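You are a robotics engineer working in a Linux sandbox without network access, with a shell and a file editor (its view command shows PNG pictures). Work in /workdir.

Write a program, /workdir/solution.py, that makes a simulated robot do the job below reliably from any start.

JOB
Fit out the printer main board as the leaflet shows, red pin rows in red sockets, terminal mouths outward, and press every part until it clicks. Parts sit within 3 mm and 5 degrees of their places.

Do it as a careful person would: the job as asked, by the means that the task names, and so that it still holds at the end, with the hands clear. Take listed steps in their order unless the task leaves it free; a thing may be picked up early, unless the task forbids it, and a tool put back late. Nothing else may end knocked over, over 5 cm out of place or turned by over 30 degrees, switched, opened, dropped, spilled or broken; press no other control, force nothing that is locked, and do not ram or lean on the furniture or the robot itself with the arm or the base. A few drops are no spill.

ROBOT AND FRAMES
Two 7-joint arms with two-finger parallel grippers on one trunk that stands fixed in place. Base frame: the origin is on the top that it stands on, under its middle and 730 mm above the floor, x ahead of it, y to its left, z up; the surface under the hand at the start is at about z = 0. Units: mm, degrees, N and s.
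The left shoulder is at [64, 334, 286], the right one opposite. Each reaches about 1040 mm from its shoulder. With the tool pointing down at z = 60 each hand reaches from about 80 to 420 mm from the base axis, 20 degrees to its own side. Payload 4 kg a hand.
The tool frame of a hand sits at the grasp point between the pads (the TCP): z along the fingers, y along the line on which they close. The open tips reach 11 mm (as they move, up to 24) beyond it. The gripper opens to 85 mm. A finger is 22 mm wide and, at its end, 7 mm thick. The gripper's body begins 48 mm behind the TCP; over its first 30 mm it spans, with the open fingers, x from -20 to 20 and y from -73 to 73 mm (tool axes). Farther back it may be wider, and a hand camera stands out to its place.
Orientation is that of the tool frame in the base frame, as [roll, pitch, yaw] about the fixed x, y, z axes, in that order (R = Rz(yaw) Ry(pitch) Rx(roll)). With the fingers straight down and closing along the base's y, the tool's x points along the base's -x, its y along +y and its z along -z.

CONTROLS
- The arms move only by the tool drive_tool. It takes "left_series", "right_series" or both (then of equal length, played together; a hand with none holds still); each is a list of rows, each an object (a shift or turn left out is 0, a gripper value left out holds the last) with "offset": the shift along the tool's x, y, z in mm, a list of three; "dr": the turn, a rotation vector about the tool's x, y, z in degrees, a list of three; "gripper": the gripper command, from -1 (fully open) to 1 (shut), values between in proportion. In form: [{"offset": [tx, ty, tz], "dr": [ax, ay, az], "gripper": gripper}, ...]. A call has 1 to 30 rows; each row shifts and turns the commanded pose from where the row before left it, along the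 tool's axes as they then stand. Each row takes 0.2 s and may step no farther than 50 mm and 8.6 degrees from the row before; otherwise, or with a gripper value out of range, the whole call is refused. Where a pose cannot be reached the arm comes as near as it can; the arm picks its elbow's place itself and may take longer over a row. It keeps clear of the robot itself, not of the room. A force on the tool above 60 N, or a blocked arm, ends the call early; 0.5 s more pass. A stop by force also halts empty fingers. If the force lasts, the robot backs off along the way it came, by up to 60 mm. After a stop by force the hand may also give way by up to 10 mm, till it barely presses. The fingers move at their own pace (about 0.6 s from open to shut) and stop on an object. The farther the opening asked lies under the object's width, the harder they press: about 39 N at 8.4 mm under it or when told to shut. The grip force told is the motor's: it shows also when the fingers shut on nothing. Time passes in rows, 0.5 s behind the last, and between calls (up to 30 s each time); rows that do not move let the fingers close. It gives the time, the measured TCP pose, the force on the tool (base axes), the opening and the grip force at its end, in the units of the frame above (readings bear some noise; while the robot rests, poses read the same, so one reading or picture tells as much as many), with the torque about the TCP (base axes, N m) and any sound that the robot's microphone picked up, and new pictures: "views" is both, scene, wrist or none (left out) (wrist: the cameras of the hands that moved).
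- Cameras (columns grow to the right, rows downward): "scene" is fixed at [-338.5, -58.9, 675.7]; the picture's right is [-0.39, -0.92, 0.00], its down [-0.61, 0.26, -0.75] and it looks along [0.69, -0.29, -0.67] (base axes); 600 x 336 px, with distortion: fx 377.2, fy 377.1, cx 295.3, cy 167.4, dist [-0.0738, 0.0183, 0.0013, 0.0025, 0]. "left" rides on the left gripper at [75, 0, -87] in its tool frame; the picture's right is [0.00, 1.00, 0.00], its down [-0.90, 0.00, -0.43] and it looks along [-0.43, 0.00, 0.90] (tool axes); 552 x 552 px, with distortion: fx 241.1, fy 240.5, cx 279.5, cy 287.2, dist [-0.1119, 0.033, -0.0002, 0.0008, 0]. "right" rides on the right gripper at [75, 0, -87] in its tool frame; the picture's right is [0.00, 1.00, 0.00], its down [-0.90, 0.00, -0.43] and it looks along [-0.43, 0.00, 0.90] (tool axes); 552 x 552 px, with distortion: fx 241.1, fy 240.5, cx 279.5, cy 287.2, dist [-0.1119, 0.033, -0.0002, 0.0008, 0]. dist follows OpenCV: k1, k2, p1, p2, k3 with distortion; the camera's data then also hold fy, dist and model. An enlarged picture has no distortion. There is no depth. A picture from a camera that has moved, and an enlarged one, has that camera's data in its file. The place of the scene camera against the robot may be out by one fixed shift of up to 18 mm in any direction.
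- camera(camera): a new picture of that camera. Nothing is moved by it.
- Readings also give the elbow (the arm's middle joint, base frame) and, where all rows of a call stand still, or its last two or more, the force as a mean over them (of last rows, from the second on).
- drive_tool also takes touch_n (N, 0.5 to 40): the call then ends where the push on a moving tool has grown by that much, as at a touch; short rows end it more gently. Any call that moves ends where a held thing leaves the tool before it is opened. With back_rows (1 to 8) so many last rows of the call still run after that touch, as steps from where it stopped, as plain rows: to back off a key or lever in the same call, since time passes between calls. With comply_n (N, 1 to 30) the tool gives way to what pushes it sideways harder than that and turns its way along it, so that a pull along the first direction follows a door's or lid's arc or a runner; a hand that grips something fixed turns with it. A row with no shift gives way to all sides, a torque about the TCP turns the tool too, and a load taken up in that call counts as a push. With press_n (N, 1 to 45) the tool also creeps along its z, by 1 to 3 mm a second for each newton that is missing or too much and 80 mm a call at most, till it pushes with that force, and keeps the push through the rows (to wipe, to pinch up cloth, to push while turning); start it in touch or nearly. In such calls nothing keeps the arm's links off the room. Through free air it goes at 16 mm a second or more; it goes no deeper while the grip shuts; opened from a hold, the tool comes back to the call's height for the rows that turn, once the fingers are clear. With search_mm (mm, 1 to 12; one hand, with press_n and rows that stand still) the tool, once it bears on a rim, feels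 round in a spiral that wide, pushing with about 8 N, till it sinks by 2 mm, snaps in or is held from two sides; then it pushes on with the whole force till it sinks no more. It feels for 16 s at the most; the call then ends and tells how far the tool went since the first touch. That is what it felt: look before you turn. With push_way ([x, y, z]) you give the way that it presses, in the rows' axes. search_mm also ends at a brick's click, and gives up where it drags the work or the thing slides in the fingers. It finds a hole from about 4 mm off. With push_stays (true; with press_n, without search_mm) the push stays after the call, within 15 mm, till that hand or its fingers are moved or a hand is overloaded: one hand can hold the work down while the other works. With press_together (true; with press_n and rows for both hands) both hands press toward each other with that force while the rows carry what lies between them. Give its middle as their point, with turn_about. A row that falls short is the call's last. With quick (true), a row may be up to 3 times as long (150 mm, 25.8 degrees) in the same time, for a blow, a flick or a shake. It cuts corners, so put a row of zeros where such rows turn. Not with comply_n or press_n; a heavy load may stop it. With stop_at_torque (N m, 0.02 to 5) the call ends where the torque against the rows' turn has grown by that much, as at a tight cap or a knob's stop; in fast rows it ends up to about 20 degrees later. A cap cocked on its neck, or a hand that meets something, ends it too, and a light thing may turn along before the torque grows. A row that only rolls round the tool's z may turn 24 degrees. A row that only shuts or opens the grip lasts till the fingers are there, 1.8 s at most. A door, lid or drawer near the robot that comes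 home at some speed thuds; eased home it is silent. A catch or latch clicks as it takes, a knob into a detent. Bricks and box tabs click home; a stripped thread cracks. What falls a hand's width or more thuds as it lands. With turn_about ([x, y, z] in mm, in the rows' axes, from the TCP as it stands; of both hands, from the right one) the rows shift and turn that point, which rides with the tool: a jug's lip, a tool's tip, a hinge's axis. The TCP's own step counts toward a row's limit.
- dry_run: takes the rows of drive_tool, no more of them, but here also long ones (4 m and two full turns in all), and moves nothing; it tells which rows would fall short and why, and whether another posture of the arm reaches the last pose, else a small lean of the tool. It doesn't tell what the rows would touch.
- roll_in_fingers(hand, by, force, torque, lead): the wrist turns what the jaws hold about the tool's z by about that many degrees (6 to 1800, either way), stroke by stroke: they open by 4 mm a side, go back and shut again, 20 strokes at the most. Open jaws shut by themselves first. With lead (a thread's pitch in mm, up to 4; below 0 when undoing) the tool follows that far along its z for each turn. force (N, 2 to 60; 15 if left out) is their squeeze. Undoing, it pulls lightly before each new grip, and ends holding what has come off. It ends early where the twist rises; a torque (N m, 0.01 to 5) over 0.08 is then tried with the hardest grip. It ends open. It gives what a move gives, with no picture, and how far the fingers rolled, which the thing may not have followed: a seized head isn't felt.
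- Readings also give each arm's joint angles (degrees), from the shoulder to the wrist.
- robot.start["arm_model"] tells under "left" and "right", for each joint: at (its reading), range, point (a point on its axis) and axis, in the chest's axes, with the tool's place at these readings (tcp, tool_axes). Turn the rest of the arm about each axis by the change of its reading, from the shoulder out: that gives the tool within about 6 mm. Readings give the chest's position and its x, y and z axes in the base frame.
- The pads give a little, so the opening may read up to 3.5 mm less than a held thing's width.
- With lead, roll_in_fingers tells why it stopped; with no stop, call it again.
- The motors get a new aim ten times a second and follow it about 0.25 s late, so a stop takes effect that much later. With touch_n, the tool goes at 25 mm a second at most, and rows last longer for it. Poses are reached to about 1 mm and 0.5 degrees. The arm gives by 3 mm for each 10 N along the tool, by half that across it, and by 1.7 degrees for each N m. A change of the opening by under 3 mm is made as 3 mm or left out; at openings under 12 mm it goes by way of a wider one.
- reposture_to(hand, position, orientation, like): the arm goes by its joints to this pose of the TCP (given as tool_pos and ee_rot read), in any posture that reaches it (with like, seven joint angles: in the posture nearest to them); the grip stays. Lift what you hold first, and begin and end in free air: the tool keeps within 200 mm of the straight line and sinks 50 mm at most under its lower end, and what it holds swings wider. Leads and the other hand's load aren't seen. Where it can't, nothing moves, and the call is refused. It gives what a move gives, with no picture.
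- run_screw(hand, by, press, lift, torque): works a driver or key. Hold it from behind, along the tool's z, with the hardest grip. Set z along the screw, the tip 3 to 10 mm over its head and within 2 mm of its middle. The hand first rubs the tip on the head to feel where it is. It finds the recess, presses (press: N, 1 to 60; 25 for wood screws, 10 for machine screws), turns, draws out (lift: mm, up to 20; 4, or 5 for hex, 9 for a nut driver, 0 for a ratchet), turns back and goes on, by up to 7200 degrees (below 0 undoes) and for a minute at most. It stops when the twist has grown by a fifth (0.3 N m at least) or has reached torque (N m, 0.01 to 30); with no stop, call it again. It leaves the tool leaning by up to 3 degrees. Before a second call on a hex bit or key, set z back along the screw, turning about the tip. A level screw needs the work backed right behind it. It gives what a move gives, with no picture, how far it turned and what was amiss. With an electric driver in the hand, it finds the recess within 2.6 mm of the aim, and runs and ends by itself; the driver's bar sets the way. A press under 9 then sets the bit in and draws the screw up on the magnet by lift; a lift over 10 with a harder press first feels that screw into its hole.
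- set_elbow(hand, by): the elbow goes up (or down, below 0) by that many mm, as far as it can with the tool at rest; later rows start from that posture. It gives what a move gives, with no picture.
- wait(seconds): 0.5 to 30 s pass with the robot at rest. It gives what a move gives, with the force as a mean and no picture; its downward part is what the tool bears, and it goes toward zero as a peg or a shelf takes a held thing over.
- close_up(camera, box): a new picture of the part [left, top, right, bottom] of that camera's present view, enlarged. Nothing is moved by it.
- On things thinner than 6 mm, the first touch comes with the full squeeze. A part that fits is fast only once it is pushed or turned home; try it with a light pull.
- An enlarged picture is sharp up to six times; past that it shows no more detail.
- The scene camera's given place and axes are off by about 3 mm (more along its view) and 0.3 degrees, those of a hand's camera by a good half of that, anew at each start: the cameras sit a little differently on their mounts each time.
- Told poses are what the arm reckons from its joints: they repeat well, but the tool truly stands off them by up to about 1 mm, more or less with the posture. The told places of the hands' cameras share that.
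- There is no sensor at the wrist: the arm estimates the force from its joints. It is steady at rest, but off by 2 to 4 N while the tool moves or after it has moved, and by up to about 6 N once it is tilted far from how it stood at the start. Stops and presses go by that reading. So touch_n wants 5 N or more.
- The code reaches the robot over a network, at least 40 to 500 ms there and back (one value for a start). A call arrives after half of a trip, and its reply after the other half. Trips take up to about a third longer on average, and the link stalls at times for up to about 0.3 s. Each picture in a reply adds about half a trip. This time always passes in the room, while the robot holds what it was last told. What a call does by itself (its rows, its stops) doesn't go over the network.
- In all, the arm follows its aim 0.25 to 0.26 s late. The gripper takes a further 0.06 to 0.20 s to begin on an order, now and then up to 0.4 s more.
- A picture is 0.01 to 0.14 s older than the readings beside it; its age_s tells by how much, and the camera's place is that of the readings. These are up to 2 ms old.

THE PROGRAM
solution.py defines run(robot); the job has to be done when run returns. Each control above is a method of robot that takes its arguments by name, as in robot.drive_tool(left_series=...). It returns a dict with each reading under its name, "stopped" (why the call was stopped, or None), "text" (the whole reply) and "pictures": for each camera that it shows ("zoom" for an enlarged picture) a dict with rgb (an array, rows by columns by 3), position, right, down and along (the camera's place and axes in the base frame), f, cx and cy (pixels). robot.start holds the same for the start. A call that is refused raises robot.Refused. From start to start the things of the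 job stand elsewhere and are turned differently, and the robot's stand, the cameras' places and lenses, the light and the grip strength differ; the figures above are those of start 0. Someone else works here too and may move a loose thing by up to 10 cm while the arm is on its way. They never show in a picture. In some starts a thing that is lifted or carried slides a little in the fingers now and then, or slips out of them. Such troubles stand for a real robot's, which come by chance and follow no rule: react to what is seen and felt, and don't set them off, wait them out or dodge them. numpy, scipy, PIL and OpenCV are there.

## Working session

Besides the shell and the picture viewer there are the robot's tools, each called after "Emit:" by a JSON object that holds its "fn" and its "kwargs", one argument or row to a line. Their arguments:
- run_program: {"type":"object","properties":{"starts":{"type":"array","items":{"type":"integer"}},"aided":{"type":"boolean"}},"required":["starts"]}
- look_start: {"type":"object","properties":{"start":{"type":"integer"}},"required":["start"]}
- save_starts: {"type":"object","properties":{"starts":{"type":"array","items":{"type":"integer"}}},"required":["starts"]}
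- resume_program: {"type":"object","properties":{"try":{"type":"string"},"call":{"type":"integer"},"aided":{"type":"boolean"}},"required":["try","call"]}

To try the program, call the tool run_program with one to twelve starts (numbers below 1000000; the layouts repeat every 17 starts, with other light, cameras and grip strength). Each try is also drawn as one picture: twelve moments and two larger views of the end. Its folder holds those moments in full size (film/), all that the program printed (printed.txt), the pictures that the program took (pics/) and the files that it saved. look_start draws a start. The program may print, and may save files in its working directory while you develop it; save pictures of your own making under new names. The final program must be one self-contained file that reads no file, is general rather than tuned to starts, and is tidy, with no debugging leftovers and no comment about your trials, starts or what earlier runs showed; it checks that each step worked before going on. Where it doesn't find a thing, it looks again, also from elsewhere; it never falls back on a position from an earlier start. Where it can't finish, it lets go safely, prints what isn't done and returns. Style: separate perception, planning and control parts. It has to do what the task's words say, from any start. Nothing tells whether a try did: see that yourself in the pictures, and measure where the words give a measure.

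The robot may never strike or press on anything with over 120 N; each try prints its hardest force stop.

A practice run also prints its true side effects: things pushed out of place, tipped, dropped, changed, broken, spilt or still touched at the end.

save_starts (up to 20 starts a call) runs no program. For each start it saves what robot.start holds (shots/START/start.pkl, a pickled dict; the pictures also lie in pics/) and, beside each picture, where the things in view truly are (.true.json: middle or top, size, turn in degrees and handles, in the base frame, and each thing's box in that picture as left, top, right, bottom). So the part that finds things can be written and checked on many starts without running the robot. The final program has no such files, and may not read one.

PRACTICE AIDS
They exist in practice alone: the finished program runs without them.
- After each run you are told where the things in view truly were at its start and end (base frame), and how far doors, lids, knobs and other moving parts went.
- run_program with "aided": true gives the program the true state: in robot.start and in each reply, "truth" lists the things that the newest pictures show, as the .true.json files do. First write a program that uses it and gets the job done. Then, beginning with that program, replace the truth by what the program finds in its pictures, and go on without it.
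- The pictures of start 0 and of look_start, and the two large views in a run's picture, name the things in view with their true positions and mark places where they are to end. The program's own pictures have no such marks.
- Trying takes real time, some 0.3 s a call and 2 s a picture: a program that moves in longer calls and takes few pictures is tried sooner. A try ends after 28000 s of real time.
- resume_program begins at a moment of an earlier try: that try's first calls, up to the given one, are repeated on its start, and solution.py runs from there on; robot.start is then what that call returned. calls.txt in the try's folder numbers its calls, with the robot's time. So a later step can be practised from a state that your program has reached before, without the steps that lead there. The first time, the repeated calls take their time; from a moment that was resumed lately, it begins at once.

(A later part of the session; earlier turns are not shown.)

```bash
cd /workdir; cat src/00_head.py src/12_parts.py src/30_world.py; cat dev/log.py
```

```text
"""Fit out the printer main board as its leaflet shows."""
import contextlib
import functools
import heapq
import itertools

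import cv2
import numpy as np
from scipy.spatial.transform import Rotation

# ======================================================================
# Geometry
# ======================================================================

X, Y, Z = np.eye(3)


def unit(v):
    v = np.asarray(v, float)
    return v / np.maximum(np.linalg.norm(v, axis=-1, keepdims=True), 1e-12)


def turn(axis, degrees):
    """Rotation matrix about an axis."""
    return Rotation.from_rotvec(unit(axis) * np.radians(degrees)).as_matrix()


def turns(index, radians):
    """Stack of rotation matrices about one coordinate axis."""
    c, s = np.cos(radians), np.sin(radians)
    a, b = (index + 1) % 3, (index + 2) % 3
    R = np.zeros(np.shape(radians) + (3, 3))
    R[..., index, index] = 1
    R[..., a, a], R[..., a, b], R[..., b, a], R[..., b, b] = c, -s, s, c
    return R


def frame(R=None, p=(0, 0, 0)):
    """Homogeneous transform from a rotation and a place."""
    T = np.eye(4)
    if R is not None:
        T[:3, :3] = R
    T[:3, 3] = p
    return T


def shift(x=0.0, y=0.0, z=0.0):
    return frame(p=(x, y, z))


def inverse(T):
    return frame(T[:3, :3].T, -T[:3, :3].T @ T[:3, 3])


def apply(T, points):
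    return np.asarray(points, float) @ T[:3, :3].T + T[:3, 3]


def moved(T, by):
    """The pose T, shifted in the base frame."""
    return frame(T[:3, :3], T[:3, 3] + by)


def angle_between(Ta, Tb):
    c = (np.trace(Ta[:3, :3].T @ Tb[:3, :3]) - 1) / 2
    return float(np.degrees(np.arccos(np.clip(c, -1, 1))))


def distance_between(Ta, Tb):
    return float(np.linalg.norm(Ta[:3, 3] - Tb[:3, 3]))


def blend(Ta, Tb, share):
    """The pose a share of the way from Ta to Tb."""
    vec = Rotation.from_matrix(Ta[:3, :3].T @ Tb[:3, :3]).as_rotvec()
    R = Ta[:3, :3] @ Rotation.from_rotvec(vec * share).as_matrix()
    return frame(R, Ta[:3, 3] + (Tb[:3, 3] - Ta[:3, 3]) * share)


def aligning(a, b):
    """The least rotation that takes direction a to direction b."""
    a, b = unit(a), unit(b)
    axis = np.cross(a, b)
    if np.linalg.norm(axis) < 1e-9:
        if a @ b > 0:
            return np.eye(3)
        axis = np.cross(a, X if abs(a[0]) < 0.9 else Y)
    return turn(axis, np.degrees(np.arccos(np.clip(a @ b, -1, 1))))


def pointing_down(yaw, lean=0.0):
    """Tool orientation: fingers down, camera toward the yaw, leaning about the closing line."""
    return turn(Z, yaw) @ turn(X, 180) @ turn(Y, lean)


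# ======================================================================
# What is known beforehand: the kit and the leaflet's steps
# ======================================================================

ANY_WAY = np.array([aligning(Z, way) @ turn(Z, spin) for way in spread_directions(130) for spin in range(0, 360, 18)])
UPRIGHT = np.array([turn(Z, spin) for spin in range(0, 360, 4)])


class Kind:
    """A kind of thing: how it looks, the room it takes, and the sides (their normals) it can lie on.

    Its origin is in the middle of its underside. Its body may be gripped, its pins may not. It looks much the
    same when turned about z by a multiple of the period; twins are the other poses that it can be mistaken in.
    Finger tips press it home on the middle of its top, unless it has other press points.
    """

    def __init__(self, name, shape, body, pins=(), marks=(), period=360, twins=(), rests=(Z,), ways=ANY_WAY, press_points=None):
        self.name, self.shape, self.marks = name, shape, marks
        self.body, self.solid = Boxes.spanning(body), Boxes.spanning(list(body) + list(pins))
        self.alike = [turn(Z, angle) for angle in range(0, 360, period)]
        self.twins, self.rests, self.ways = twins, rests, ways
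        self.press_points = press_points or [shape.high * Z]


def span(length, width, z0, z1, x=0.0, y=0.0):
    return x - length / 2, x + length / 2, y - width / 2, y + width / 2, z0, z1


def half_turn(axis, z=0.0):
    return shift(z=z) @ frame(turn(axis, 180)) @ shift(z=-z)


def pin_rows(apart):
    """The two rows of pins under a module, the red one toward -x."""
    pieces = []
    for colour, x in ((RED, -apart / 2), (BLACK, apart / 2)):
        pieces += [(colour, *span(2.4, 20.25, 6, 8.5, x)), (colour, *span(2.4, 20.25, 10.1, 10.2, x))]
        pieces += [(GOLD, *span(0.64, 0.64, 0, 11.45, x, (i - 3.5) * 2.54)) for i in range(8)]
    return pieces


def fuse(name, colour):
    pieces = [(colour, *span(18.4, 3.8, 6.6, 16.6)), (colour, *span(18.8, 5.2, 16.6, 18.9))]
    pieces += [(GREY, *span(5.35, 0.6, 0, 6.6, x)) for x in (-4.62, 4.62)]
    return Kind(name, Shape(pieces), [span(18.9, 4.2, 6.6, 16.6), span(19, 5.4, 16.6, 19)], [span(14.6, 0.7, 0, 6.6)],
                (colour,), 180, [half_turn(X, 12.75)], [turn(X, 86.6) @ Z, turn(X, -86.6) @ Z])


def terminal(name, colour, ways):
    """A terminal block, its mouths toward -y."""
    length, places = ways * 5.08 + 3.66, (np.arange(ways) - (ways - 1) / 2) * 5.08
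    pieces = [(colour, *span(length, 12.65, 6.85, 20.5)), (colour, *span(length - 1.7, 9, 0, 6.85))]
    mouths = [(BLACK, *span(3.2, 0.2, 10.8, 15.5, x, -6.33)) for x in places]
    screws = [(GREY, *span(3, 3, 20.5, 21, x)) for x in places]
    return Kind(name, Shape(pieces + mouths, screws), [span(length - 1.7, 9, 0, 7), span(length + 0.2, 13, 7, 21)], [],
                (colour,), 180, [half_turn(Z)], [Z, Y, -Y, X, -X, -Z])


def pocket_rim(outer, inner, z0, z1):
    """The four walls between an outer and an inner length and width."""
    (x, y), (dx, dy) = np.add(outer, inner) / 4, np.subtract(outer, inner) / 2
    return [wall for side in (-1, 1) for wall in (span(dx, outer[1], z0, z1, x=side * x), span(outer[0], dy, z0, z1, y=side * y))]


DRIVER = Kind("stepper driver",
              Shape(pin_rows(12.7) + [(WHITE, *span(15.1, 20.25, 8.5, 10.1)), (BLUE, *span(9.1, 12.95, 10.1, 22))]),
              [span(15.24, 20.32, 6, 10.1), span(9.1, 13, 10.1, 22)], [span(13.4, 18.5, 0, 11.5)],
              (BLUE, RED), rests=[Z, turn(Y, 104.4) @ Z, turn(Y, -104.4) @ Z, turn(X, 107.1) @ Z, turn(X, -107.1) @ Z, -Z])
RADIO = Kind("radio module",
             Shape(pin_rows(22.86) + [(NAVY, *span(25.7, 33.75, 8.5, 10.1)), (GREY, *span(13.9, 16.9, 10.1, 13.15, y=-0.5))]),
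             [span(25.4, 20.32, 6, 8.5), span(25.7, 34, 8.5, 10.1), span(14, 18, 10.1, 13.2)], [span(23.5, 18.5, 0, 11.5)],
             (NAVY,), rests=[Z, turn(Y, 82.6) @ Z, turn(Y, -82.6) @ Z, -Z])
RED_FUSE, YELLOW_FUSE = fuse("red fuse", RED), fuse("yellow fuse", YELLOW)
GREEN_TERMINAL, ORANGE_TERMINAL = terminal("green terminal", LIME, 4), terminal("orange terminal", ORANGE, 2)
BRIDGE = Kind("fan bridge",
              Shape([(ORANGE, *piece) for piece in [span(164, 47.9, 0, 4.8)] + pocket_rim((46.9, 46.9), (42, 42), 4.8, 9)],
                    [(GREY, *span(28, 28, -0.02, 4.82))], spacing=2),
              [span(164, 48, 0, 5)] + pocket_rim((47, 47), (41, 41), 5, 9), [], (ORANGE,), 180, ways=UPRIGHT,
              press_points=[(-55, 0, 5), (55, 0, 5)])
FAN = Kind("fan", Shape([(BLACK, *span(39.8, 39.8, 0, 13.7))], [(WHITE, *span(12, 12, 13, 13.75))], spacing=1.5),
           [span(40, 40, 0, 14)], [], (BLACK,), 90, [half_turn(X, 6.85)], [Z, X, -X, Y, -Y, -Z])

DRIVER_PLACES = [(x, 24) for x in (-48, -24, 0, 24, 48)]
RADIO_PLACE, FUSE_PLACES, GREEN_PLACE, ORANGE_PLACE = (-47, -26), [(-5, -19), (22, -19)], (8, -40), (52, -34)
POSTS = [(-75.5, 24), (75.5, 24)]


def main_board():
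    sockets = [(colour, *span(4.1, 21.7, 10, 18.5, x + side * apart / 2, y))
               for (x, y), apart in [(place, 12.7) for place in DRIVER_PLACES] + [(RADIO_PLACE, 22.86)]
               for colour, side in ((RED, -1), (BLACK, 1))]
    sockets += [(BLACK, *span(20.5, 6.8, 10, 18, *place)) for place in FUSE_PLACES]
    sockets += [(LIME, *span(26.2, 12.85, 10, 18, *GREEN_PLACE)), (ORANGE, *span(16.1, 12.85, 10, 18, *ORANGE_PLACE))]
    stripes = [(colour, *span(20.3, 2.8, 10, 10.1, x, y - 5.3)) for colour, (x, y) in zip((RED, YELLOW), FUSE_PLACES)]
    posts = [span(*size, *place) for place in POSTS for size in ((12, 12, 6, 43), (6.2, 6.2, 43, 53))]
    base, card, capacitors = span(164, 108, 0, 6), span(138, 98, 6, 10), span(104, 7, 10, 17.5, y=43)
    shape = Shape(sockets + stripes + [(GREEN, *card)], [(GREY, *piece) for piece in posts + [base]], 1.5, 1500)
    return Kind("main board", shape, [piece[1:] for piece in sockets] + posts + [base, card, capacitors],
                marks=(RED,), ways=UPRIGHT)


BOARD = main_board()
LEAFLET_SIZE, LEAFLET_LEAN = (420, 306), 30
WORK_BOARD_SIZE = (520, 220, 12)
WORK_BOARD_PIECES = [span(*WORK_BOARD_SIZE[:2], 0, 12)] + [span(10, 58, 12, 21.5, x, -70) for x in (-211, -121)]
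WORK_BOARD = Kind("work board", Shape([(GREY, *piece) for piece in WORK_BOARD_PIECES], spacing=20), WORK_BOARD_PIECES)
STAND = Kind("fuse stand", Shape([(GREY, *wall) for wall in pocket_rim((21.4, 7.8), (16.6, 3), 0, 8)],
                                 [(BLACK, *span(15, 1.4, 0, 7.1)), (GREY, *span(16.6, 3, 0, 7))]), [span(21.4, 7.8, 0, 8)])
STAND_PLACES = [(129, 69.3, 12), (184, 69.3, 12)]       # on the work board


class Seat:
    """Where a kind of part goes on its carrier, how deep it sinks in, and the turns that are all the same.

    The tool may slant from the part's axis by so many degrees as it puts the part in. Most parts slide in freely until
    they are nearly home; a tight seat resists from its mouth on.
    """

    def __init__(self, kind, carrier, place, depth, period=360, slant=30, tight=False):
        self.kind, self.carrier, self.depth, self.slant, self.tight = kind, carrier, depth, slant, tight
        self.poses = [frame(turn(Z, angle), place) for angle in range(0, 360, period)]


STEPS = ([Seat(DRIVER, BOARD, (*place, 12.5), 6) for place in DRIVER_PLACES]
         + [Seat(RADIO, BOARD, (*RADIO_PLACE, 12.5), 6, tight=True)]
         + [Seat(kind, BOARD, (*place, 11.4), 6.6, 180, 55, True) for kind, place in zip((RED_FUSE, YELLOW_FUSE), FUSE_PLACES)]
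         + [Seat(GREEN_TERMINAL, BOARD, (*GREEN_PLACE, 11.1), 6.9), Seat(ORANGE_TERMINAL, BOARD, (*ORANGE_PLACE, 11.1), 6.9),
            Seat(BRIDGE, BOARD, (0, 24, 43), 10, 180), Seat(FAN, BRIDGE, (0, 0, 5), 4, 90)])
KIT = [seat.kind for seat in STEPS]
IN_STAND = {kind: Seat(kind, STAND, (0, 0, 1.4), 6.6, 180, 55) for kind in (RED_FUSE, YELLOW_FUSE)}
CUES = {NAVY: [DRIVER, RADIO], ORANGE: [BRIDGE, ORANGE_TERMINAL], YELLOW: [YELLOW_FUSE], LIME: [GREEN_TERMINAL],
        BLACK: [FAN], RED: [RED_FUSE, DRIVER, RADIO]}


# ======================================================================
# Perception: what is known of the bench
# ======================================================================

LOOSE_THINGS_TOP = 36.0


class Thing:
    """A thing of a known kind at a known pose."""

    def __init__(self, kind, pose):
        self.kind, self.pose = kind, pose
        self.seat = None            # the seat that it has been put into

    @property
    def middle(self):
        return apply(self.pose, self.kind.shape.middle)

    @property
    def solid(self):
        return self.kind.solid.at(self.pose)


class World:
    """The things found so far, and the room that is kept clear of for want of a closer look."""

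    def __init__(self):
        self.room = cell_boxes() + Boxes.spanning([(-2000, 2000, -2000, 2000, -50, 0)])
        self.unexplored = Boxes.spanning([(-900, 900, -900, 900, 0, 100), (220, 900, -900, 900, 0, SURVEY_HEIGHT - 50)])
        self.leaflet = Boxes()
        self.things = []

    def all(self, kind):
        return [thing for thing in self.things if thing.kind is kind]

    def the(self, kind):
        return next(iter(self.all(kind)), None)

    def loose(self, *kinds):
        """The parts that are still to be fitted, or those of some kinds."""
        return [thing for thing in self.things if thing.kind in (kinds or KIT) and not thing.seat]

    @contextlib.contextmanager
    def supposing(self, part, pose):
        """For planning ahead: as if a part lay elsewhere."""
        real, part.pose = part.pose, pose
        yield
        part.pose = real

    def stand_of(self, part):
        """The stand that a part stands in, if any."""
        return next((stand for stand in self.all(STAND) if distance_between(stand.pose, part.pose) < 4 and part.pose[2, 2] > 0.9), None)

    def note_if_home(self, seat, highest):
        """Count a loose part as fitted if it is at its place in a seat, and no higher above it than given."""
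        for part, pose in itertools.product(self.loose(seat.kind), seat.poses):
            home = self.the(seat.carrier).pose @ pose
            aside, height = misplacement(seat.kind, inverse(home) @ part.pose)
            if aside < 2.5 and -2.5 < height < highest:
                part.pose, part.seat = home, seat

    def missing(self):
        return {kind for kind in KIT if len(self.all(kind)) < KIT.count(kind)}

    def put(self, thing, pose):
        """Note where a thing is; what is seated on it goes along."""
        for rider in self.things:
            if rider.seat and rider.seat.carrier is thing.kind:
                self.put(rider, pose @ inverse(thing.pose) @ rider.pose)
        thing.pose = pose
        if thing not in self.things:
            self.things.append(thing)

    def solids(self, *without):
        return sum((thing.solid for thing in self.things if thing not in without), Boxes())

    def lookalikes(self, colours):
        """The known things, but of the large ones, on which a part may have fallen, only the pieces of some colours."""
        large = [thing for thing in self.things if thing.kind in (BOARD, BRIDGE)]
        return sum((thing.kind.shape.boxes[np.isin(thing.kind.shape.colours, colours)].at(thing.pose) for thing in large),
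                   self.solids(self.the(WORK_BOARD), *large))

    def obstacles(self, *without):
        """All that is solid, with a margin for what is not known exactly."""
        return sum((thing.solid.grown((1.5, 1.5, 0) if thing.kind is WORK_BOARD else 0.8)
                    for thing in self.things if thing not in without), self.room + self.leaflet)

    def level_under(self, points):
        """The height of the bench, or of the work board on it, under each point."""
        local = apply(inverse(self.the(WORK_BOARD).pose), points)
        return WORK_BOARD_SIZE[2] * np.all(np.abs(local[..., :2]) < np.array(WORK_BOARD_SIZE[:2]) / 2, axis=-1)

    def fallen(self, kind, T):
        """The pose in which a part comes to lie that is let go of at the pose T."""
        flat = laid_flat(kind, T)
        corners = kind.shape.boxes.at(flat).corners()
        return moved(flat, (self.level_under(corners.mean(axis=0)) - corners[:, 2].min()) * Z)

    def settled(self, kind, T):
        """A seen pose, laid exactly on one of the kind's sides and on a level of the bench if it nearly is."""
        flat = laid_flat(kind, T)
        if np.radians(angle_between(flat, T)) * kind.shape.radius > 1.6:
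            return T
        lowest = kind.shape.boxes.at(flat).corners()[:, 2].min()
        level = min((0, WORK_BOARD_SIZE[2]), key=lambda z: abs(z - lowest))
        return moved(flat, (level - lowest) * Z) if abs(level - lowest) < 3 else flat


def misplacement(kind, T):
    """For a part at the pose T in its seat's frame: how far its lower corners are beside their places, and its height."""
    corners = np.array(list(itertools.product((-1, 1), (-1, 1), [0]))) * kind.shape.high
    return np.linalg.norm((apply(T, corners) - corners)[:, :2], axis=1).max(), T[2, 3]


def laid_flat(kind, T):
    """A pose, tipped about the thing's middle onto the nearest of its sides."""
    middle = apply(T, kind.shape.middle)
    up = max((T[:3, :3] @ rest for rest in kind.rests), key=lambda way: way[2])
    return shift(*middle) @ frame(aligning(up, Z)) @ shift(*-middle) @ T
"""dev logging helpers"""
import sys; sys.path.insert(0,'/workdir/dev')
import lib
from lib import *
import pickle,time
np.set_printoptions(precision=1,suppress=True,linewidth=170)
NAMES={'stepper driver':'stepper driver','radio module':'radio module','red fuse':'board fuse','yellow fuse':'board fuse','green terminal':'terminal block','orange terminal':'terminal block','fan bridge':'fan bridge','fan':'driver fan','main board':'printer main board','work board':'small work board'}
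class Tap:
    def __init__(s,link):
        s.link=link; s.truth=link.robot.start.get('truth') or []; s.n=0; call=link.call
        def call2(c,**k):
            r=call(c,**k); s.n+=1
            if r.get('truth'): s.truth=r['truth']
            return r
        link.call=call2
    def err(s,kind,T):
        m=apply(T,kind.shape.middle); c=[t for t in s.truth if t['name']==NAMES[kind.name]]
        if not c: return 'no truth'
        t=min(c,key=lambda t:np.linalg.norm(m-t['centre']))
        return 'err %s tilt %.0f/%d'%(m-t['centre'],np.degrees(np.arccos(np.clip(T[2,2],-1,1))),t['tilt'])
def bench(p): return apply(inverse(BENCH),p).round()
class Trace:
    """writes every call to trace.txt"""
    def __init__(s,crew,name='trace.txt'):
        s.f=open(name,'w'); link=crew.link; call=link.call; s.n=0; s.crew=crew; s.t0=time.time(); s.texts=open('texts.txt','w')
        def call2(c,**k):
            r=call(c,**k); s.n+=1
            h=k.get('hand') or k.get('camera') or ('left' if 'left_series' in k else 'right')
            rows=k.get(h+'_series'); what=''
            if rows: what='%d rows %s g%s'%(len(rows),np.round(np.sum([x.get('offset',[0,0,0]) for x in rows],axis=0),2),[round(x['gripper'],2) for x in rows if 'gripper' in x])
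            opts={a:b for a,b in k.items() if a not in('left_series','right_series','hand','position','orientation','like','camera')}
            R=link.readings
            s.f.write('%d t%.1f r%.0f %s %s %s %s -> p%s F%s gap %.1f %s\n'%(s.n,R['t'],time.time()-s.t0,c[:9],h[0],what,opts or '',np.array(R[h+'_tool_pos']),np.array(R[h+'_contact_force']),R[h+'_finger_gap'],'' if c=='close_up' else r.get('stopped') or ''))
            extra={a:b for a,b in r.items() if not a.startswith(('left','right','chest')) and a not in('t','text','pictures','stopped','truth')}
            if extra: s.f.write('    %s\n'%extra)
            s.texts.write('--- %d\n%s\n'%(s.n,r['text'])); s.f.flush(); s.texts.flush()
            return r
        link.call=call2
    def say(s,*a): s.f.write('  # '+' '.join(str(x) for x in a)+'\n'); s.f.flush()
def pose6(T): return '%s %s'%(np.round(T[:3,3],2).tolist(),np.round(Rotation.from_matrix(T[:3,:3]).as_rotvec(degrees=True),1).tolist())
def restore(robot,s,run='013'):
    from st import state
    st,w=state(s,run); w.things+=[Thing(STAND,w.the(WORK_BOARD).pose@shift(*p)) for p in STAND_PLACES]
    c=Crew(robot,w)
    for h,a in c.arms.items(): a.mount_error,a.offsets=st['arms'][h]; a.aim=a.pose
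    return w,c
```

```bash
cd /workdir; cat src/80_handler.py src/90_job.py
```

```text
# ======================================================================
# Control: handling one part
# ======================================================================

PUSH_ON_RIM, PUSH_IN_GRIP, PUSH_WITH_TIPS = 13.0, 46.0, 50.0
NUDGES = ((0, 0), (0, 0), (-0.9, 0), (0.9, 0), (0, -0.9), (0, 0.9))     # across the seat, for one try after another
# how far things are commonly off: in mm along three axes, and by how many degrees they are tipped and turned
ON_BENCH, IN_FINGERS, IN_SEAT = (2, 2, 0.6, 1, 4), (0.6, 1.2, 0.5, 1, 1), (1, 1, 2, 2, 2)


class Handler:
    """Carries out transfers, and checks each of their steps."""

    def __init__(self, crew):
        self.crew, self.world, self.link = crew, crew.world, crew.link

    def carry_out(self, transfer, regrip):
        """Carry out a transfer. If asked, a part that has slid in the fingers is left to be taken anew."""
        arm, passed = transfer.arm, [transfer.pick.posture]
        self.come_to(transfer)
        try:
            self.take(transfer)
            for q in transfer.way:
                arm.swing(q)
                passed.append(q)
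            if transfer.seat:
                self.insert(transfer, regrip)
            else:
                self.set_down(transfer)
        except Setback as setback:
            arm.withdraw()
            if arm.held:
                self.put_back(transfer, passed)
            raise Setback(str(setback), *setback.astray, transfer.part)

    def sight(self, thing, T, view, axes, sway):
        others = self.world.solids(thing, self.world.the(WORK_BOARD))
        others = others[others.distances(apply(T, thing.kind.shape.middle))[0] < thing.kind.shape.radius + 60]
        return track(thing.kind, T, view, axes, sway, others)

    def confirm(self, thing, view):
        """Refresh the pose of a thing that lies still."""
        seen = self.sight(thing, thing.pose, view, np.eye(3), (2, 2, 0.3, 0.05, 2) if thing.kind is STAND else ON_BENCH)
        if not seen.as_expected:
            raise Setback(f"the {thing.kind.name} is not where it was", thing)
        self.world.put(thing, seen.pose)

    def look_at(self, arm, thing):
        self.confirm(thing, self.crew.picture(arm, thing.middle, thing.kind.shape.radius + 14))

    def measure_hold(self, arm, view):
        """Refresh the pose in which the fingers hold their part; tells whether it has slid."""
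        seen = self.sight(arm.held, view.tool @ arm.grasp, view, view.tool[:3, [2, 0, 1]], IN_FINGERS)
        if not (arm.has_hold and seen.as_expected):
            raise Setback(f"the {arm.held.kind.name} is not in the fingers as it should be")
        arm.hold, arm.held.pose = inverse(view.tool) @ seen.pose, seen.pose
        step = step_between(arm.grasp, arm.hold, arm.held.kind.shape.middle)
        slid = np.linalg.norm(step[:3]) > 1.8 or angle_between(arm.grasp, arm.hold) > 5
        if slid:
            arm.grasp = arm.hold
        return slid

    def check_room(self, transfer, tool):
        """Hand and arm have to fit in at the put also if the part has slid in the fingers."""
        arm = transfer.arm
        q, obstacles = arm.reach.follow(arm.posture, tool), self.crew.obstacles(arm, transfer.part)
        if (q is None or arm.reach.slack(q[None], obstacles)[0] < -TRAVEL_MARGIN
                or transfer.grip.hand(False).at(tool).clearances(obstacles).min() < -1.2):
            raise Setback(f"there is no room to put the {transfer.part.kind.name} as it is held")

    def come_to(self, transfer):
        """Bring the hand above the part, opened just enough, and see that the part is still there."""
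        arm, opening = transfer.arm, transfer.grip.opening
        if arm.opening > opening + 3:
            arm.set_opening(opening)
        self.crew.travel(arm, transfer.pick.posture)
        if abs(arm.opening - opening) > 1:
            arm.set_opening(opening)
        self.look_at(arm, transfer.part)

    def take(self, transfer):
        arm, part, grip = transfer.arm, transfer.part, transfer.grip
        tool = part.pose @ grip.tool
        arm.approach(transfer.pick, tool)
        if distance_between(arm.pose, tool) > 3:
            raise Setback(f"something is in the way to the {part.kind.name}")
        arm.set_opening(0)
        if not arm.has_hold or arm.opening > grip.width + 2.5 or grip.square and arm.opening < grip.width - 4.5:
            arm.set_opening(grip.opening)
            raise Setback(f"the fingers did not close on the {part.kind.name}")
        arm.held, arm.grasp = part, grip.squeezed(inverse(arm.pose) @ part.pose, part.kind.shape.middle)
        arm.hold = arm.grasp
        if not arm.withdraw():
            raise Setback(f"the {part.kind.name} did not come up with the fingers")

    def let_go(self, arm):
        """Open the fingers, wide of all of the part if there is room for that, and take them up."""
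        part, arm.held = arm.held, None
        part.pose = arm.pose @ arm.hold
        narrow = arm.opening + 2 * SIDE_GAP + 1
        wide = max(2 * np.abs(part.kind.solid.at(arm.hold).corners()[:, 1]).max() + 2 * SIDE_GAP, narrow)
        roomy = wide < narrow + 10 and finger_boxes(narrow, wide).at(arm.pose).clearances(self.world.obstacles(part)).min() > 0.5
        arm.set_opening(wide if roomy else narrow)
        arm.withdraw()

    def lower(self, arm, stop, tool):
        """Bring the held part down toward a tool pose until it bears on something, and leave it there."""
        if arm.approach(stop, tool, 6):
            arm.slide(moved(arm.aim, -14 * Z), 1, touch_n=TOUCH)
        self.let_go(arm)

    def put_back(self, transfer, passed):
        """After a setback, take the part back the way it came, unless the fingers have lost it."""
        arm = transfer.arm
        arm.set_opening(0)
        if arm.has_hold:
            with contextlib.suppress(Setback):
                for q in reversed(passed):
                    if np.abs(q - arm.posture).max() > np.radians(3):
                        arm.swing(q)
                self.lower(arm, transfer.pick, transfer.pick.tool)
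        if arm.held:
            self.leave(arm)

    def leave(self, arm):
        """Leave whatever the fingers hold on what lies below them."""
        arm.set_opening(0)
        if arm.has_hold:
            depth = arm.body().at(arm.aim).corners()[:, 2].min()
            arm.stop = Stop(moved(arm.aim, -depth * Z), Z, depth, arm.posture, 0)
            arm.slide(moved(arm.aim, -(depth + 8) * Z), 3, touch_n=TOUCH)
        self.let_go(arm)

    def set_down(self, transfer):
        arm, part, tool = transfer.arm, transfer.part, transfer.put.tool
        if transfer.grip.square:
            part.pose = arm.pose @ arm.hold
            if self.measure_hold(arm, self.crew.picture(arm, part.middle, part.kind.shape.radius + 12)):
                tool = transfer.goal @ inverse(arm.hold)
                self.check_room(transfer, tool)
        self.lower(arm, transfer.put, tool)
        part.pose = self.world.fallen(part.kind, part.pose)
        self.look_at(arm, part)

    def picture_at_seat(self, arm, place, part, carrier):
        return self.crew.picture(arm, place, max(part.kind.shape.radius + 20, min(carrier.kind.shape.radius, 55)))

    def line_up(self, transfer, place, regrip):
        """See the held part and its carrier in one picture; gives the tool pose that has the part at a place on it."""
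        arm, part, carrier = transfer.arm, transfer.part, transfer.carrier
        part.pose = arm.pose @ arm.hold
        view = self.picture_at_seat(arm, (part.middle + apply(carrier.pose, place[:3, 3])) / 2, part, carrier)
        if self.measure_hold(arm, view) and regrip:
            raise Setback(f"the {part.kind.name} has slid in the fingers")
        self.confirm(carrier, view)
        tool = carrier.pose @ place @ inverse(arm.hold)
        self.check_room(transfer, tool)
        return tool

    def enter(self, transfer, place, regrip):
        """Bring the held part down into its seat, and push it home if the grip can do that.

        A part that has gone in some way is never pulled back, since it would lift its carrier.
        """
        arm, seat, way, snaps = transfer.arm, transfer.seat, transfer.put.way, self.link.snaps

        def height():
            return (inverse(transfer.carrier.pose @ place) @ arm.pose @ arm.hold)[2, 3]

        def is_in():
            return self.link.snaps > snaps or height() < seat.depth - 1.3

        for nudge in NUDGES:
            tool = self.line_up(transfer, place @ shift(*nudge), regrip)
            if arm.approach(transfer.put, tool, seat.depth + 12):
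                arm.slide(moved(tool, -7 * way), 1, touch_n=TOUCH)
            if not seat.tight and not is_in() and height() < seat.depth + 2.5:
                arm.push(-way, PUSH_ON_RIM, 2)
            if seat in STEPS and self.link.snaps == snaps and height() < seat.depth + (2.5 if seat.tight else -1.3):
                arm.push(-way, PUSH_IN_GRIP, height() + 2.5)
            if not arm.has_hold:
                raise Setback(f"the {seat.kind.name} has slipped out of the fingers")
            if is_in():
                return
            arm.withdraw()
        raise Setback(f"the {seat.kind.name} does not go into its seat")

    def insert(self, transfer, regrip):
        """Put the held part into its seat and see that it snaps home: in the grip, or else under the finger tips."""
        arm, part, seat, carrier = transfer.arm, transfer.part, transfer.seat, transfer.carrier
        place, snaps = inverse(carrier.pose) @ transfer.goal, self.link.snaps
        self.enter(transfer, place, regrip)
        self.let_go(arm)
        for point in (*part.kind.press_points * 2, None):
            snapped = self.link.snaps > snaps
            if snapped:
                part.pose = carrier.pose @ place
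            aside, height = self.inspect(arm, part, carrier, place)
            if snapped or seat not in STEPS or point is None or aside > 2.5 or height > seat.depth:
                break
            arm = self.press(part, point, height)
        if seat in STEPS:
            self.world.note_if_home(seat, 2.5 if snapped else 0.7)
        if not (part.seat or self.world.stand_of(part)):
            raise Setback(f"the {part.kind.name} is not home in its seat")

    def inspect(self, arm, part, carrier, place):
        """How far a part that stands free in its seat is beside its place, and how far above home."""
        on_carrier = inverse(carrier.pose) @ part.pose
        view = self.picture_at_seat(arm, part.middle, part, carrier)
        self.confirm(carrier, view)
        seen = self.sight(part, carrier.pose @ on_carrier, view, carrier.pose[:3, :3], IN_SEAT)
        if not seen.as_expected:
            raise Setback(f"the {part.kind.name} did not stay in its seat")
        part.pose = seen.pose
        return misplacement(part.kind, inverse(carrier.pose @ place) @ part.pose)

    def press(self, part, point, height):
        """Press a part home with the tips of the shut fingers; gives the arm that did."""
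        found = Planner(self.crew, None).press_stop(part, point)
        if not found:
            raise Setback(f"there is no room to press the {part.kind.name}")
        arm, stop = found
        self.crew.travel(arm, stop.posture)
        arm.set_opening(0)
        if arm.approach(stop, stop.tool, 6):
            arm.slide(moved(stop.tool, -8 * stop.way), 1, touch_n=TOUCH)
            arm.push(-stop.way, PUSH_WITH_TIPS, height + 3)
        arm.withdraw()
        arm.set_opening(40)
        return arm


# ======================================================================
# Control: the job
# ======================================================================

MOST_TRANSFERS, MOST_SETBACKS = 16, 8       # for one seat


class Fitter:
    """Goes through the leaflet's steps, and makes up for setbacks."""

    def __init__(self, robot):
        self.world = World()
        self.crew = Crew(robot, self.world)
        self.scout, self.handler = Scout(self.crew), Handler(self.crew)

    def is_filled(self, seat):
        return any(thing.seat is seat for thing in self.world.things)

    def fill(self, seat):
        """Bring a part into a seat, by as many transfers as that takes."""
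        failures, setbacks, snaps = [], 0, self.crew.link.snaps
        for _ in range(MOST_TRANSFERS):
            transfer = None
            try:
                self.scout.provide(seat.kind)
                if self.crew.link.snaps > snaps:
                    self.world.note_if_home(seat, 2)
                if self.is_filled(seat):
                    return
                transfer = Planner(self.crew, seat, failures).next_transfer()
                if not transfer:
                    raise Setback(f"there is no way to take the {seat.kind.name}", *self.world.loose(seat.kind))
                self.handler.carry_out(transfer, regrip=setbacks < 3)
            except Setback as setback:
                print(f"Setback: {setback}.")
                self.scout.note_astray(setback.astray)
                failures, setbacks = failures + [transfer] * bool(transfer), setbacks + 1
            if self.is_filled(seat) or setbacks == MOST_SETBACKS:
                return

    def survey(self):
        for arm in self.crew.arms.values():
            self.crew.rise(arm)
        for aside in ((0, 0), (-20, 20), (-30, -10)):
            try:
                self.scout.begin(aside)
                return True
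            except Setback as setback:
                print(f"Setback: {setback}.")
        return False

    def fit_out(self):
        """Fill the seats in the leaflet's order, as far as that can be done."""
        for seat in STEPS if self.survey() else ():
            self.fill(seat)
            if not self.is_filled(seat):
                return

    def finish(self):
        """Let go of anything that is still held, take the hands away and say what isn't done."""
        for arm in self.crew.arms.values():
            if arm.held:
                self.handler.leave(arm)
            with contextlib.suppress(Setback):
                self.crew.park(arm)
        left_out = [seat.kind.name for seat in STEPS if not self.is_filled(seat)]
        print(f"Not fitted: {', '.join(left_out)}." if left_out else "All parts are fitted.")


def run(robot):
    fitter = Fitter(robot)
    try:
        fitter.fit_out()
    finally:
        fitter.finish()
```

```bash
cd /workdir; cat src/60_arm.py src/65_crew.py; cat dev/tr.py
```

```text
# ======================================================================
# Control: one arm
# ======================================================================

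GUARD = 9.0             # newtons that end a move which should touch nothing
TOUCH = 6.0             # newtons that tell a touch


class Setback(Exception):
    """A step did not go as planned; some things may have gone astray in it."""

    def __init__(self, message, *astray):
        super().__init__(message)
        self.astray = astray


class Arm:
    """Moves one hand and keeps track of what it was told."""

    def __init__(self, link, name):
        self.link, self.name = link, name
        start = link.robot.start
        self.reach = Reach(Kinematics(start["arm_model"][name], np.array(start["chest position"])))
        self.lens = start["pictures"][name]
        self.mount_error = np.eye(4)
        self.offsets = [np.zeros(3)]            # of the tool as its pictures tell it, from the tool as it reads
        self.aim = self.pose
        self.stop = None                        # the stop at which the hand is down among things
        self.held = None                        # the part in the fingers
        self.grasp = self.hold = None           # its pose in the tool frame: as it was taken, and as it was last seen

    def body(self):
        """The hand with what it holds, in the tool frame."""
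        boxes = hand_boxes(self.opening)
        return boxes + self.held.kind.solid.at(self.hold) if self.held else boxes

    def read(self, key):
        return self.link.readings[f"{self.name}_{key}"]

    @property
    def pose(self):
        R = Rotation.from_euler("xyz", self.read("ee_rot"), degrees=True).as_matrix()
        return frame(R, self.read("tool_pos") + self.offset)

    @property
    def offset(self):
        return np.mean(self.offsets[-8:], axis=0)

    @property
    def posture(self):
        return np.radians(self.read("joint angles"))

    @property
    def opening(self):
        return float(self.read("finger_gap"))

    @property
    def has_hold(self):
        """Whether something keeps the fingers apart, once they have been shut."""
        return self.opening > 1.5

    @property
    def force(self):
        return np.array(self.read("contact_force"), float)

    def drive(self, rows, **options):
        return self.link.call("drive_tool", **{f"{self.name}_series": rows}, **options)["stopped"]

    def slide(self, T, step=20.0, **options):
        """Take the tool straight to a pose; gives the reason if it was stopped on the way."""
        count = int(np.ceil(max(distance_between(self.aim, T) / step, angle_between(self.aim, T) / 6, 1)))
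        poses = [blend(self.aim, T, i / count) for i in range(count + 1)]
        changes = [inverse(a) @ b for a, b in zip(poses, poses[1:])]
        rows = [{"offset": D[:3, 3].tolist(), "dr": Rotation.from_matrix(D[:3, :3]).as_rotvec(degrees=True).tolist()}
                for D in changes]
        for first in range(0, count, 30):
            stopped = self.drive(rows[first:first + 30], **options)
            if stopped:
                line = (T - self.aim)[:3, 3]
                on_line = blend(self.aim, T, np.clip((self.pose - self.aim)[:3, 3] @ line / max(line @ line, 1), 0, 1))
                self.aim = on_line if "touch_n" in options and distance_between(on_line, self.pose) < 3 else self.pose
                return stopped
        self.aim = T
        return None

    def approach(self, stop, tool, short=0.0):
        """From a stop's posture, go down to a tool pose near the stop's own, or short of it; tells whether all was free."""
        self.stop = stop
        heights = (stop.height, short) if short < stop.height else (short,)
        return not any(self.slide(moved(tool, height * stop.way), 4, touch_n=GUARD) for height in heights)

    def withdraw(self):
        """If the hand is down at a stop, take it straight back up; tells whether it got there in one go."""
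        stop, self.stop = self.stop, None
        if stop is None:
            return True
        above = moved(self.aim, max(stop.height + (stop.tool - self.aim)[:3, 3] @ stop.way, 0) * stop.way)
        if self.slide(above, 8):
            self.slide(above, 8)
            return False
        return True

    def push(self, way, limit, room):
        """Push along a way until something snaps in, the force reaches a limit or the room is used up; then ease off."""
        start, snaps = self.pose, self.link.snaps
        for _ in range(20):
            force = -self.force @ way
            if self.link.snaps > snaps or force > limit or (self.pose - start)[:3, 3] @ way > room:
                break
            if self.slide(moved(self.aim, np.clip((limit + 3 - force) / 3, 1.5, 5) * way), 2):
                break
        self.slide(moved(self.aim, ((self.pose - self.aim)[:3, 3] @ way) * way), 3)

    def swing(self, q, halvings=3):
        """Go to a posture by the joints; where the robot refuses that in one go, by halves."""
        T = self.reach.kin.forward(q)[2][0]
        orientation = Rotation.from_matrix(T[:3, :3]).as_euler("xyz", degrees=True)
        try:
            reply = self.link.call("reposture_to", hand=self.name, position=(T[:3, 3] - self.offset).tolist(),
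                                   orientation=orientation.tolist(), like=np.degrees(q).tolist())
        except self.link.robot.Refused:
            reply = None
        if reply is None and halvings:
            for goal in ((self.posture + q) / 2, q):
                self.swing(goal, halvings - 1)
            return
        stopped = reply["stopped"] if reply else self.slide(T)
        self.aim = T
        if stopped or distance_between(self.pose, T) > 5:
            self.aim = self.pose
            raise Setback(f"the {self.name} arm did not get to where it should")

    def set_opening(self, opening):
        self.drive([{"gripper": float(np.clip(1 - 2 * opening / FULL_OPENING, -1, 1))}])

    def look(self, point, radius):
        """An enlarged picture of what lies within a radius of a point."""
        lens = self.lens
        p = apply(inverse(self.pose @ CAMERA_MOUNT @ self.mount_error), point)
        if p[2] < 20:
            raise Setback("the place is behind the camera")
        span = p[:2] / p[2] + np.array([[-1, -1], [1, 1], [-1, 1], [1, -1]]) * radius / p[2]
        r2 = np.minimum(np.sum(span ** 2, axis=1, keepdims=True), 2.5)
        pixels = span * (1 + lens["dist"][0] * r2 + lens["dist"][1] * r2 ** 2) * lens["f"] + (lens["cx"], lens["cy"])
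        size = lens["rgb"].shape[0]
        half = np.clip(np.ptp(pixels, axis=0).max() / 2, size / 12, size / 2)
        middle = np.clip((pixels.min(axis=0) + pixels.max(axis=0)) / 2, half, size - half)
        box = np.round(np.concatenate([middle - half, middle + half])).astype(int).tolist()
        picture = self.link.call("close_up", camera=self.name, box=box)["pictures"]["zoom"]
        view = View(picture["rgb"], picture["f"], picture["cx"], picture["cy"],
                    camera_pose(picture), self.mount_error, self.opening)
        before = self.offset
        self.offsets.append(view.tool[:3, 3] - self.read("tool_pos"))
        self.aim = moved(self.aim, self.offset - before)
        return view


class Link:
    """The connection to the robot, with its newest readings and a count of the snaps that it has heard."""

    def __init__(self, robot):
        self.robot = robot
        self.readings = dict(robot.start)
        self.snaps = 0

    def call(self, control, **arguments):
        reply = getattr(self.robot, control)(**arguments)
        self.readings.update(reply)
        heard = " ".join(line for line in reply["text"].splitlines() if line.startswith("heard"))
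        self.snaps += heard.count("snap") + heard.count("click")
        return reply


# ======================================================================
# Control: the two arms together
# ======================================================================

class Crew:
    """One arm works at a time, while the other one waits out of the way."""

    def __init__(self, robot, world):
        self.link, self.world = Link(robot), world
        self.arms = {name: Arm(self.link, name) for name in HANDS}
        self.parked = {name: arm.reach.postures(PARKED[name], world.room)[0][0] for name, arm in self.arms.items()}

    def other(self, arm):
        return self.arms[HANDS[1 - HANDS.index(arm.name)]]

    def obstacles(self, arm, *without):
        """What an arm has to keep clear of once the other one is parked."""
        other = self.other(arm)
        return self.world.obstacles(*without) + other.reach.body(self.parked[other.name])

    def is_parked(self, arm):
        return np.abs(arm.posture - self.parked[arm.name]).max() < np.radians(8)

    def park(self, arm):
        if not self.is_parked(arm):
            self.move(arm, self.parked[arm.name])

    def rise(self, arm):
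        """From its start, take a hand over the leaflet, away from the wall and up above the things on the bench."""
        x, y, z = arm.aim[:3, 3]
        share = 190 / max(BENCH[:3, 1] @ (x, y, 0), 190)
        for place in ((x, y, max(z, LEAFLET_CLEAR_AT)), (x * share, y * share, max(z, SURVEY_HEIGHT))):
            if np.linalg.norm(place - arm.aim[:3, 3]) > 1:
                arm.slide(frame(arm.aim[:3, :3], place), 30)

    def move(self, arm, posture):
        other = self.other(arm)
        obstacles = self.world.obstacles(arm.held) + self.world.unexplored + other.reach.body(other.posture)
        way = arm.reach.path(arm.posture, posture, obstacles, arm.body())
        if way is None:
            ends = arm.posture, self.parked[arm.name], posture
            legs = [arm.reach.path(a, b, obstacles, arm.body()) for a, b in zip(ends, ends[1:])]
            if not all(legs):
                raise Setback(f"no free way for the {arm.name} arm")
            way = legs[0] + legs[1]
        for q in way:
            arm.swing(q)

    def travel(self, arm, posture):
        self.park(self.other(arm))
        self.move(arm, posture)

    def picture(self, arm, place, radius):
        """A picture of a place from where an arm stands."""
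        view, other = arm.look(place, radius), self.other(arm)
        view.arms = view.fingers + arm.reach.limbs(arm.posture) + other.reach.body(other.posture)
        return view

    def look(self, place, radius, distance, earlier=(), arms=None, slant=25):
        """A picture of a place from a viewpoint that adds to the earlier ones."""
        options = []
        for arm in arms or self.arms.values():
            found = viewpoints(arm.reach, arm.posture, place, min(radius / 3, 12), distance,
                               self.obstacles(arm), self.world.unexplored, arm.body(), earlier, slant)
            options += [(cost + 2 * (not self.is_parked(self.other(arm))), arm, q) for cost, q in found[:3]]
        for _, arm, posture in sorted(options, key=lambda option: option[0]):
            try:
                self.travel(arm, posture)
            except Setback:
                continue
            return self.picture(arm, place, radius)
        raise Setback("no viewpoint on the place")


"""compact trace: tr.py run start [from to] [-a]"""
import sys,re,glob
a=[x for x in sys.argv[1:] if not x.startswith('-')]; f=glob.glob(f'/workdir/runs/*{a[0]}_start{a[1]}/trace.txt')[-1]
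lo,hi=(int(a[2]),int(a[3])) if len(a)>2 else (0,99999); n=0; full='-a' in sys.argv; brief='-b' in sys.argv
for l in open(f):
    m=re.match(r'(\d+) t',l)
    if m: n=int(m[1])
    if not lo<=n<=hi or 'times; it has' in l or l.startswith("    {'stopped in"): continue
    l=re.sub(r' +',' ',l.rstrip()).replace('[ ','[').replace(' ]',']')
    if m:
        if not full or 'close_up' in l: continue
        l=re.sub(r' r\d+ ',' ',l).replace('drive_too ','').replace('g[] ','').replace("{'touch_n': ",'T').replace('.0}','').replace('reposture','rp')
        l=re.sub(r'stopped in row (\d+) \(\w+ hand\): the force on the tool changed.*',r'TOUCH@\1',l)
    else:
        if brief and not re.search('PLAN|SETBACK|SEAT|FAIL|heard|Error',l): continue
        l=('%d'%n)+l.replace('# ','').replace('track ','').replace('stepper ','').replace('main ','').replace(', ',' ').replace('step ','')
    print(l[:200])
```

```bash
cd /workdir; cat src/70_scout.py; cat dev/pl_a.txt | tail -5; ps aux | grep t_plan | head
```

```text
# ======================================================================
# Control: looking for things
# ======================================================================

BENCH_PLACES = [on_bench(u, v, 15) for v, way in ((120, 1), (-110, -1)) for u in range(110, 700, 170)[::way]]


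class Scout:
    """Takes the cameras round and keeps the world up to date."""

    def __init__(self, crew):
        self.crew, self.world = crew, crew.world
        self.astray = []            # things that are not where they were last seen

    def from_station(self, hand, station, targets, radius):
        arm = self.crew.arms[hand]
        T = frame(pointing_down(225), on_bench(*station, SURVEY_HEIGHT + 10))
        postures, _ = arm.reach.postures(T, self.crew.obstacles(arm) + self.world.unexplored, arm.posture)
        if not len(postures):
            raise Setback("there is no posture for a view from above")
        self.crew.travel(arm, postures[0])
        return [self.crew.picture(arm, on_bench(*target), radius) for target in targets]

    def overview(self, aside):
        """Pictures of the whole bench from above, in which the leaflet and the work board are found."""
        views = self.from_station("right", aside + (540, -10), [(540, -40, 10), (330, -40, 10)], 220)
        pair = [self.from_station("left", aside + station, [(380, 220, 100)], 290)[0] for station in ((360, 100), (250, 70))]
        views += self.from_station("left", aside + (190, -10), [(150, -40, 10), (380, -40, 10)], 220)
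        if not self.world.the(WORK_BOARD):
            leaflet, agreement = find_leaflet(pair)
            work_board, share = find_work_board(views)
            if agreement < 0.3 or share < 0.2:
                raise Setback("the leaflet or the work board does not show")
            self.world.leaflet = leaflet_boxes(leaflet)
            self.world.things += [Thing(WORK_BOARD, work_board)] + [Thing(STAND, work_board @ shift(*at)) for at in STAND_PLACES]
        return views

    def leads(self, views, colour, closely=False):
        """Patches of a colour that nothing known accounts for; those on top of the large things count only if asked."""
        things = (self.world.lookalikes([colour, GREEN] if colour == LIME else [colour]) if closely
                  else self.world.solids(self.world.the(WORK_BOARD)))
        return [lead for view in views for lead in find_leads(view, cell_boxes() + self.world.leaflet + things.grown(3), colour)]

    def calibrate(self, arm, place):
        """Find the main board near a place, and from it how the arm's camera sits on its mount."""
        views, arm.mount_error = [], np.eye(4)
        for distance, slant in ((220, 25), (260, 35), (190, 40), (220, 10), (200, 30), (240, 20)):
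            views.append(self.crew.look(place, 95, distance, views, [arm], slant))
            if len(views) >= 4:
                error, fit = calibrate(views, recognise(BOARD, views, place).pose)
                if fit.support > 0.33:
                    arm.mount_error = error
                    self.world.put(self.world.the(BOARD) or Thing(BOARD, fit.pose), self.world.settled(BOARD, fit.pose))
                    return
        raise Setback("the main board is not where it seemed to be")

    def begin(self, aside):
        """Get to know the bench and both cameras, and find the parts; the first views are taken aside by so much."""
        views = self.overview(np.array(aside))
        place = densest_place(self.leads(views, RED))
        if place is None:
            raise Setback("the main board does not show")
        self.world.unexplored = Boxes.spanning([(-900, 900, -900, 900, 0, 75)])
        self.calibrate(self.crew.arms["left"], place)
        self.world.unexplored = Boxes.spanning([(-900, 900, -900, 900, 0, LOOSE_THINGS_TOP)])
        self.calibrate(self.crew.arms["right"], self.world.the(BOARD).middle - 10 * Z)
        self.follow_leads(views)

    def examine(self, place, kinds, closely=False):
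        """Look at a place from several sides, and note the part of one of these kinds that is there, if any."""
        views, large = [], BRIDGE in kinds
        others = (self.world.lookalikes([mark for kind in kinds for mark in kind.marks]) if closely
                  else self.world.solids(self.world.the(WORK_BOARD)))
        while len(views) < 4:
            try:
                views.append(self.crew.look(place, 105 if large else 38, 220 if large else 165, views))
            except Setback:
                break
            if len(views) < 2:
                continue
            best = max((recognise(kind, views, place, others) for kind in kinds), key=lambda sighting: sighting.merit)
            if best.credible and (len(views) == 4 or best.clear and (best.sure or len(views) == 3)):
                self.world.put(Thing(best.kind, best.pose), self.world.settled(best.kind, best.pose))
                return True
            if best.match < 0.45 or best.support < 0.07 * len(views):
                break
            place = apply(best.pose, best.kind.shape.middle)
        return False

    def follow_leads(self, views, closely=False, in_vain=()):
        """Examine what shows in some views until no part is missing; gives the leads that came to nothing."""
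        def kinds_for(lead):
            return [kind for kind in CUES[lead.colour]
                    if kind in self.world.missing() and (kind is BRIDGE) == (lead.colour == ORANGE and lead.area > 900)]

        in_vain, most = list(in_vain), len(in_vain) + 3 * len(views)
        while self.world.missing() and len(in_vain) < most:
            tries = {colour: sum(old.colour == colour for old in in_vain) for colour in CUES if self.world.missing() & set(CUES[colour])}
            leads = (lead for colour in sorted(tries, key=tries.get)
                     for lead in sorted(self.leads(views, colour, closely), key=lambda lead: -lead.strength)
                     if kinds_for(lead) and all(old.colour != colour or np.linalg.norm(old.place - lead.place) > 12 for old in in_vain))
            lead = next(leads, None)
            if lead is None:
                break
            if not self.examine(lead.place, kinds_for(lead), closely):
                in_vain.append(lead)
        return in_vain

    def search(self, kind, places, slant):
        """Look over one place after another until no part of a kind is missing."""
        in_vain = []
        for place in places:
            if kind in self.world.missing():
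                with contextlib.suppress(Setback):
                    in_vain = self.follow_leads([self.crew.look(place, 160, 280, slant=slant)], True, in_vain)

    def find_part(self, part):
        """Look for a part where it went astray, and around there."""
        place = np.append(part.middle[:2], min(part.middle[2], 30))
        self.search(part.kind, [place], 10)
        if part.kind in self.world.missing():
            self.examine(place, [part.kind], True)
        self.search(part.kind, sorted(BENCH_PLACES, key=lambda other: np.linalg.norm(other - place))[:4], 15)

    def find_carrier(self, carrier):
        """Find the main board, or the bridge on it, anew."""
        views = []
        for distance in (230, 270, 210):
            views.append(self.crew.look(carrier.middle, 130, distance, views))
        seen = recognise(carrier.kind, views, carrier.middle)
        if not seen.as_expected:
            raise Setback(f"the {carrier.kind.name} does not show", carrier)
        board = self.world.the(BOARD)
        pose = min((seen.pose @ frame(R) for R in carrier.kind.alike), key=lambda T: angle_between(T, carrier.pose))
        self.world.put(board, pose @ inverse(carrier.pose) @ board.pose)

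    def note_astray(self, things):
        for thing in dict.fromkeys(things):
            if thing in self.world.loose():
                self.world.things.remove(thing)
            self.astray.append(thing)

    def provide(self, kind):
        """Find again what has gone astray, and see that a loose part of a kind is known."""
        while self.astray:
            thing = self.astray.pop(0)
            if thing not in self.world.things:
                self.find_part(thing)
            elif thing.kind is not STAND:
                self.find_carrier(thing)
        for slant in (10, 35):
            if not self.world.loose(kind):
                self.search(kind, BENCH_PLACES, slant)
        if not self.world.loose(kind):
            raise Setback(f"no {kind.name} shows")
4 transfers 25 time 41 worst 17
5 steppe t107 l ROUGH tl-0 w28 s104 36>36 [113  27] c35.4 p1/142 3s | t107 l w15 s98 -10>-10 [152  15] c22.1 p1/82 1s | t107 l w15 s60 -47>54 [161  20] c13.5 p3/120 2s | t0 l w13 s0 -0>0 board c2.6 p2/120 0s
5 transfers 25 time 27 worst 3
6 transfers 21 time 17 worst 2
7 transfers 22 time 21 worst 2
agent     6866  0.0  0.0   4320  2664 ?        S    11:51   0:00 grep t_plan
```

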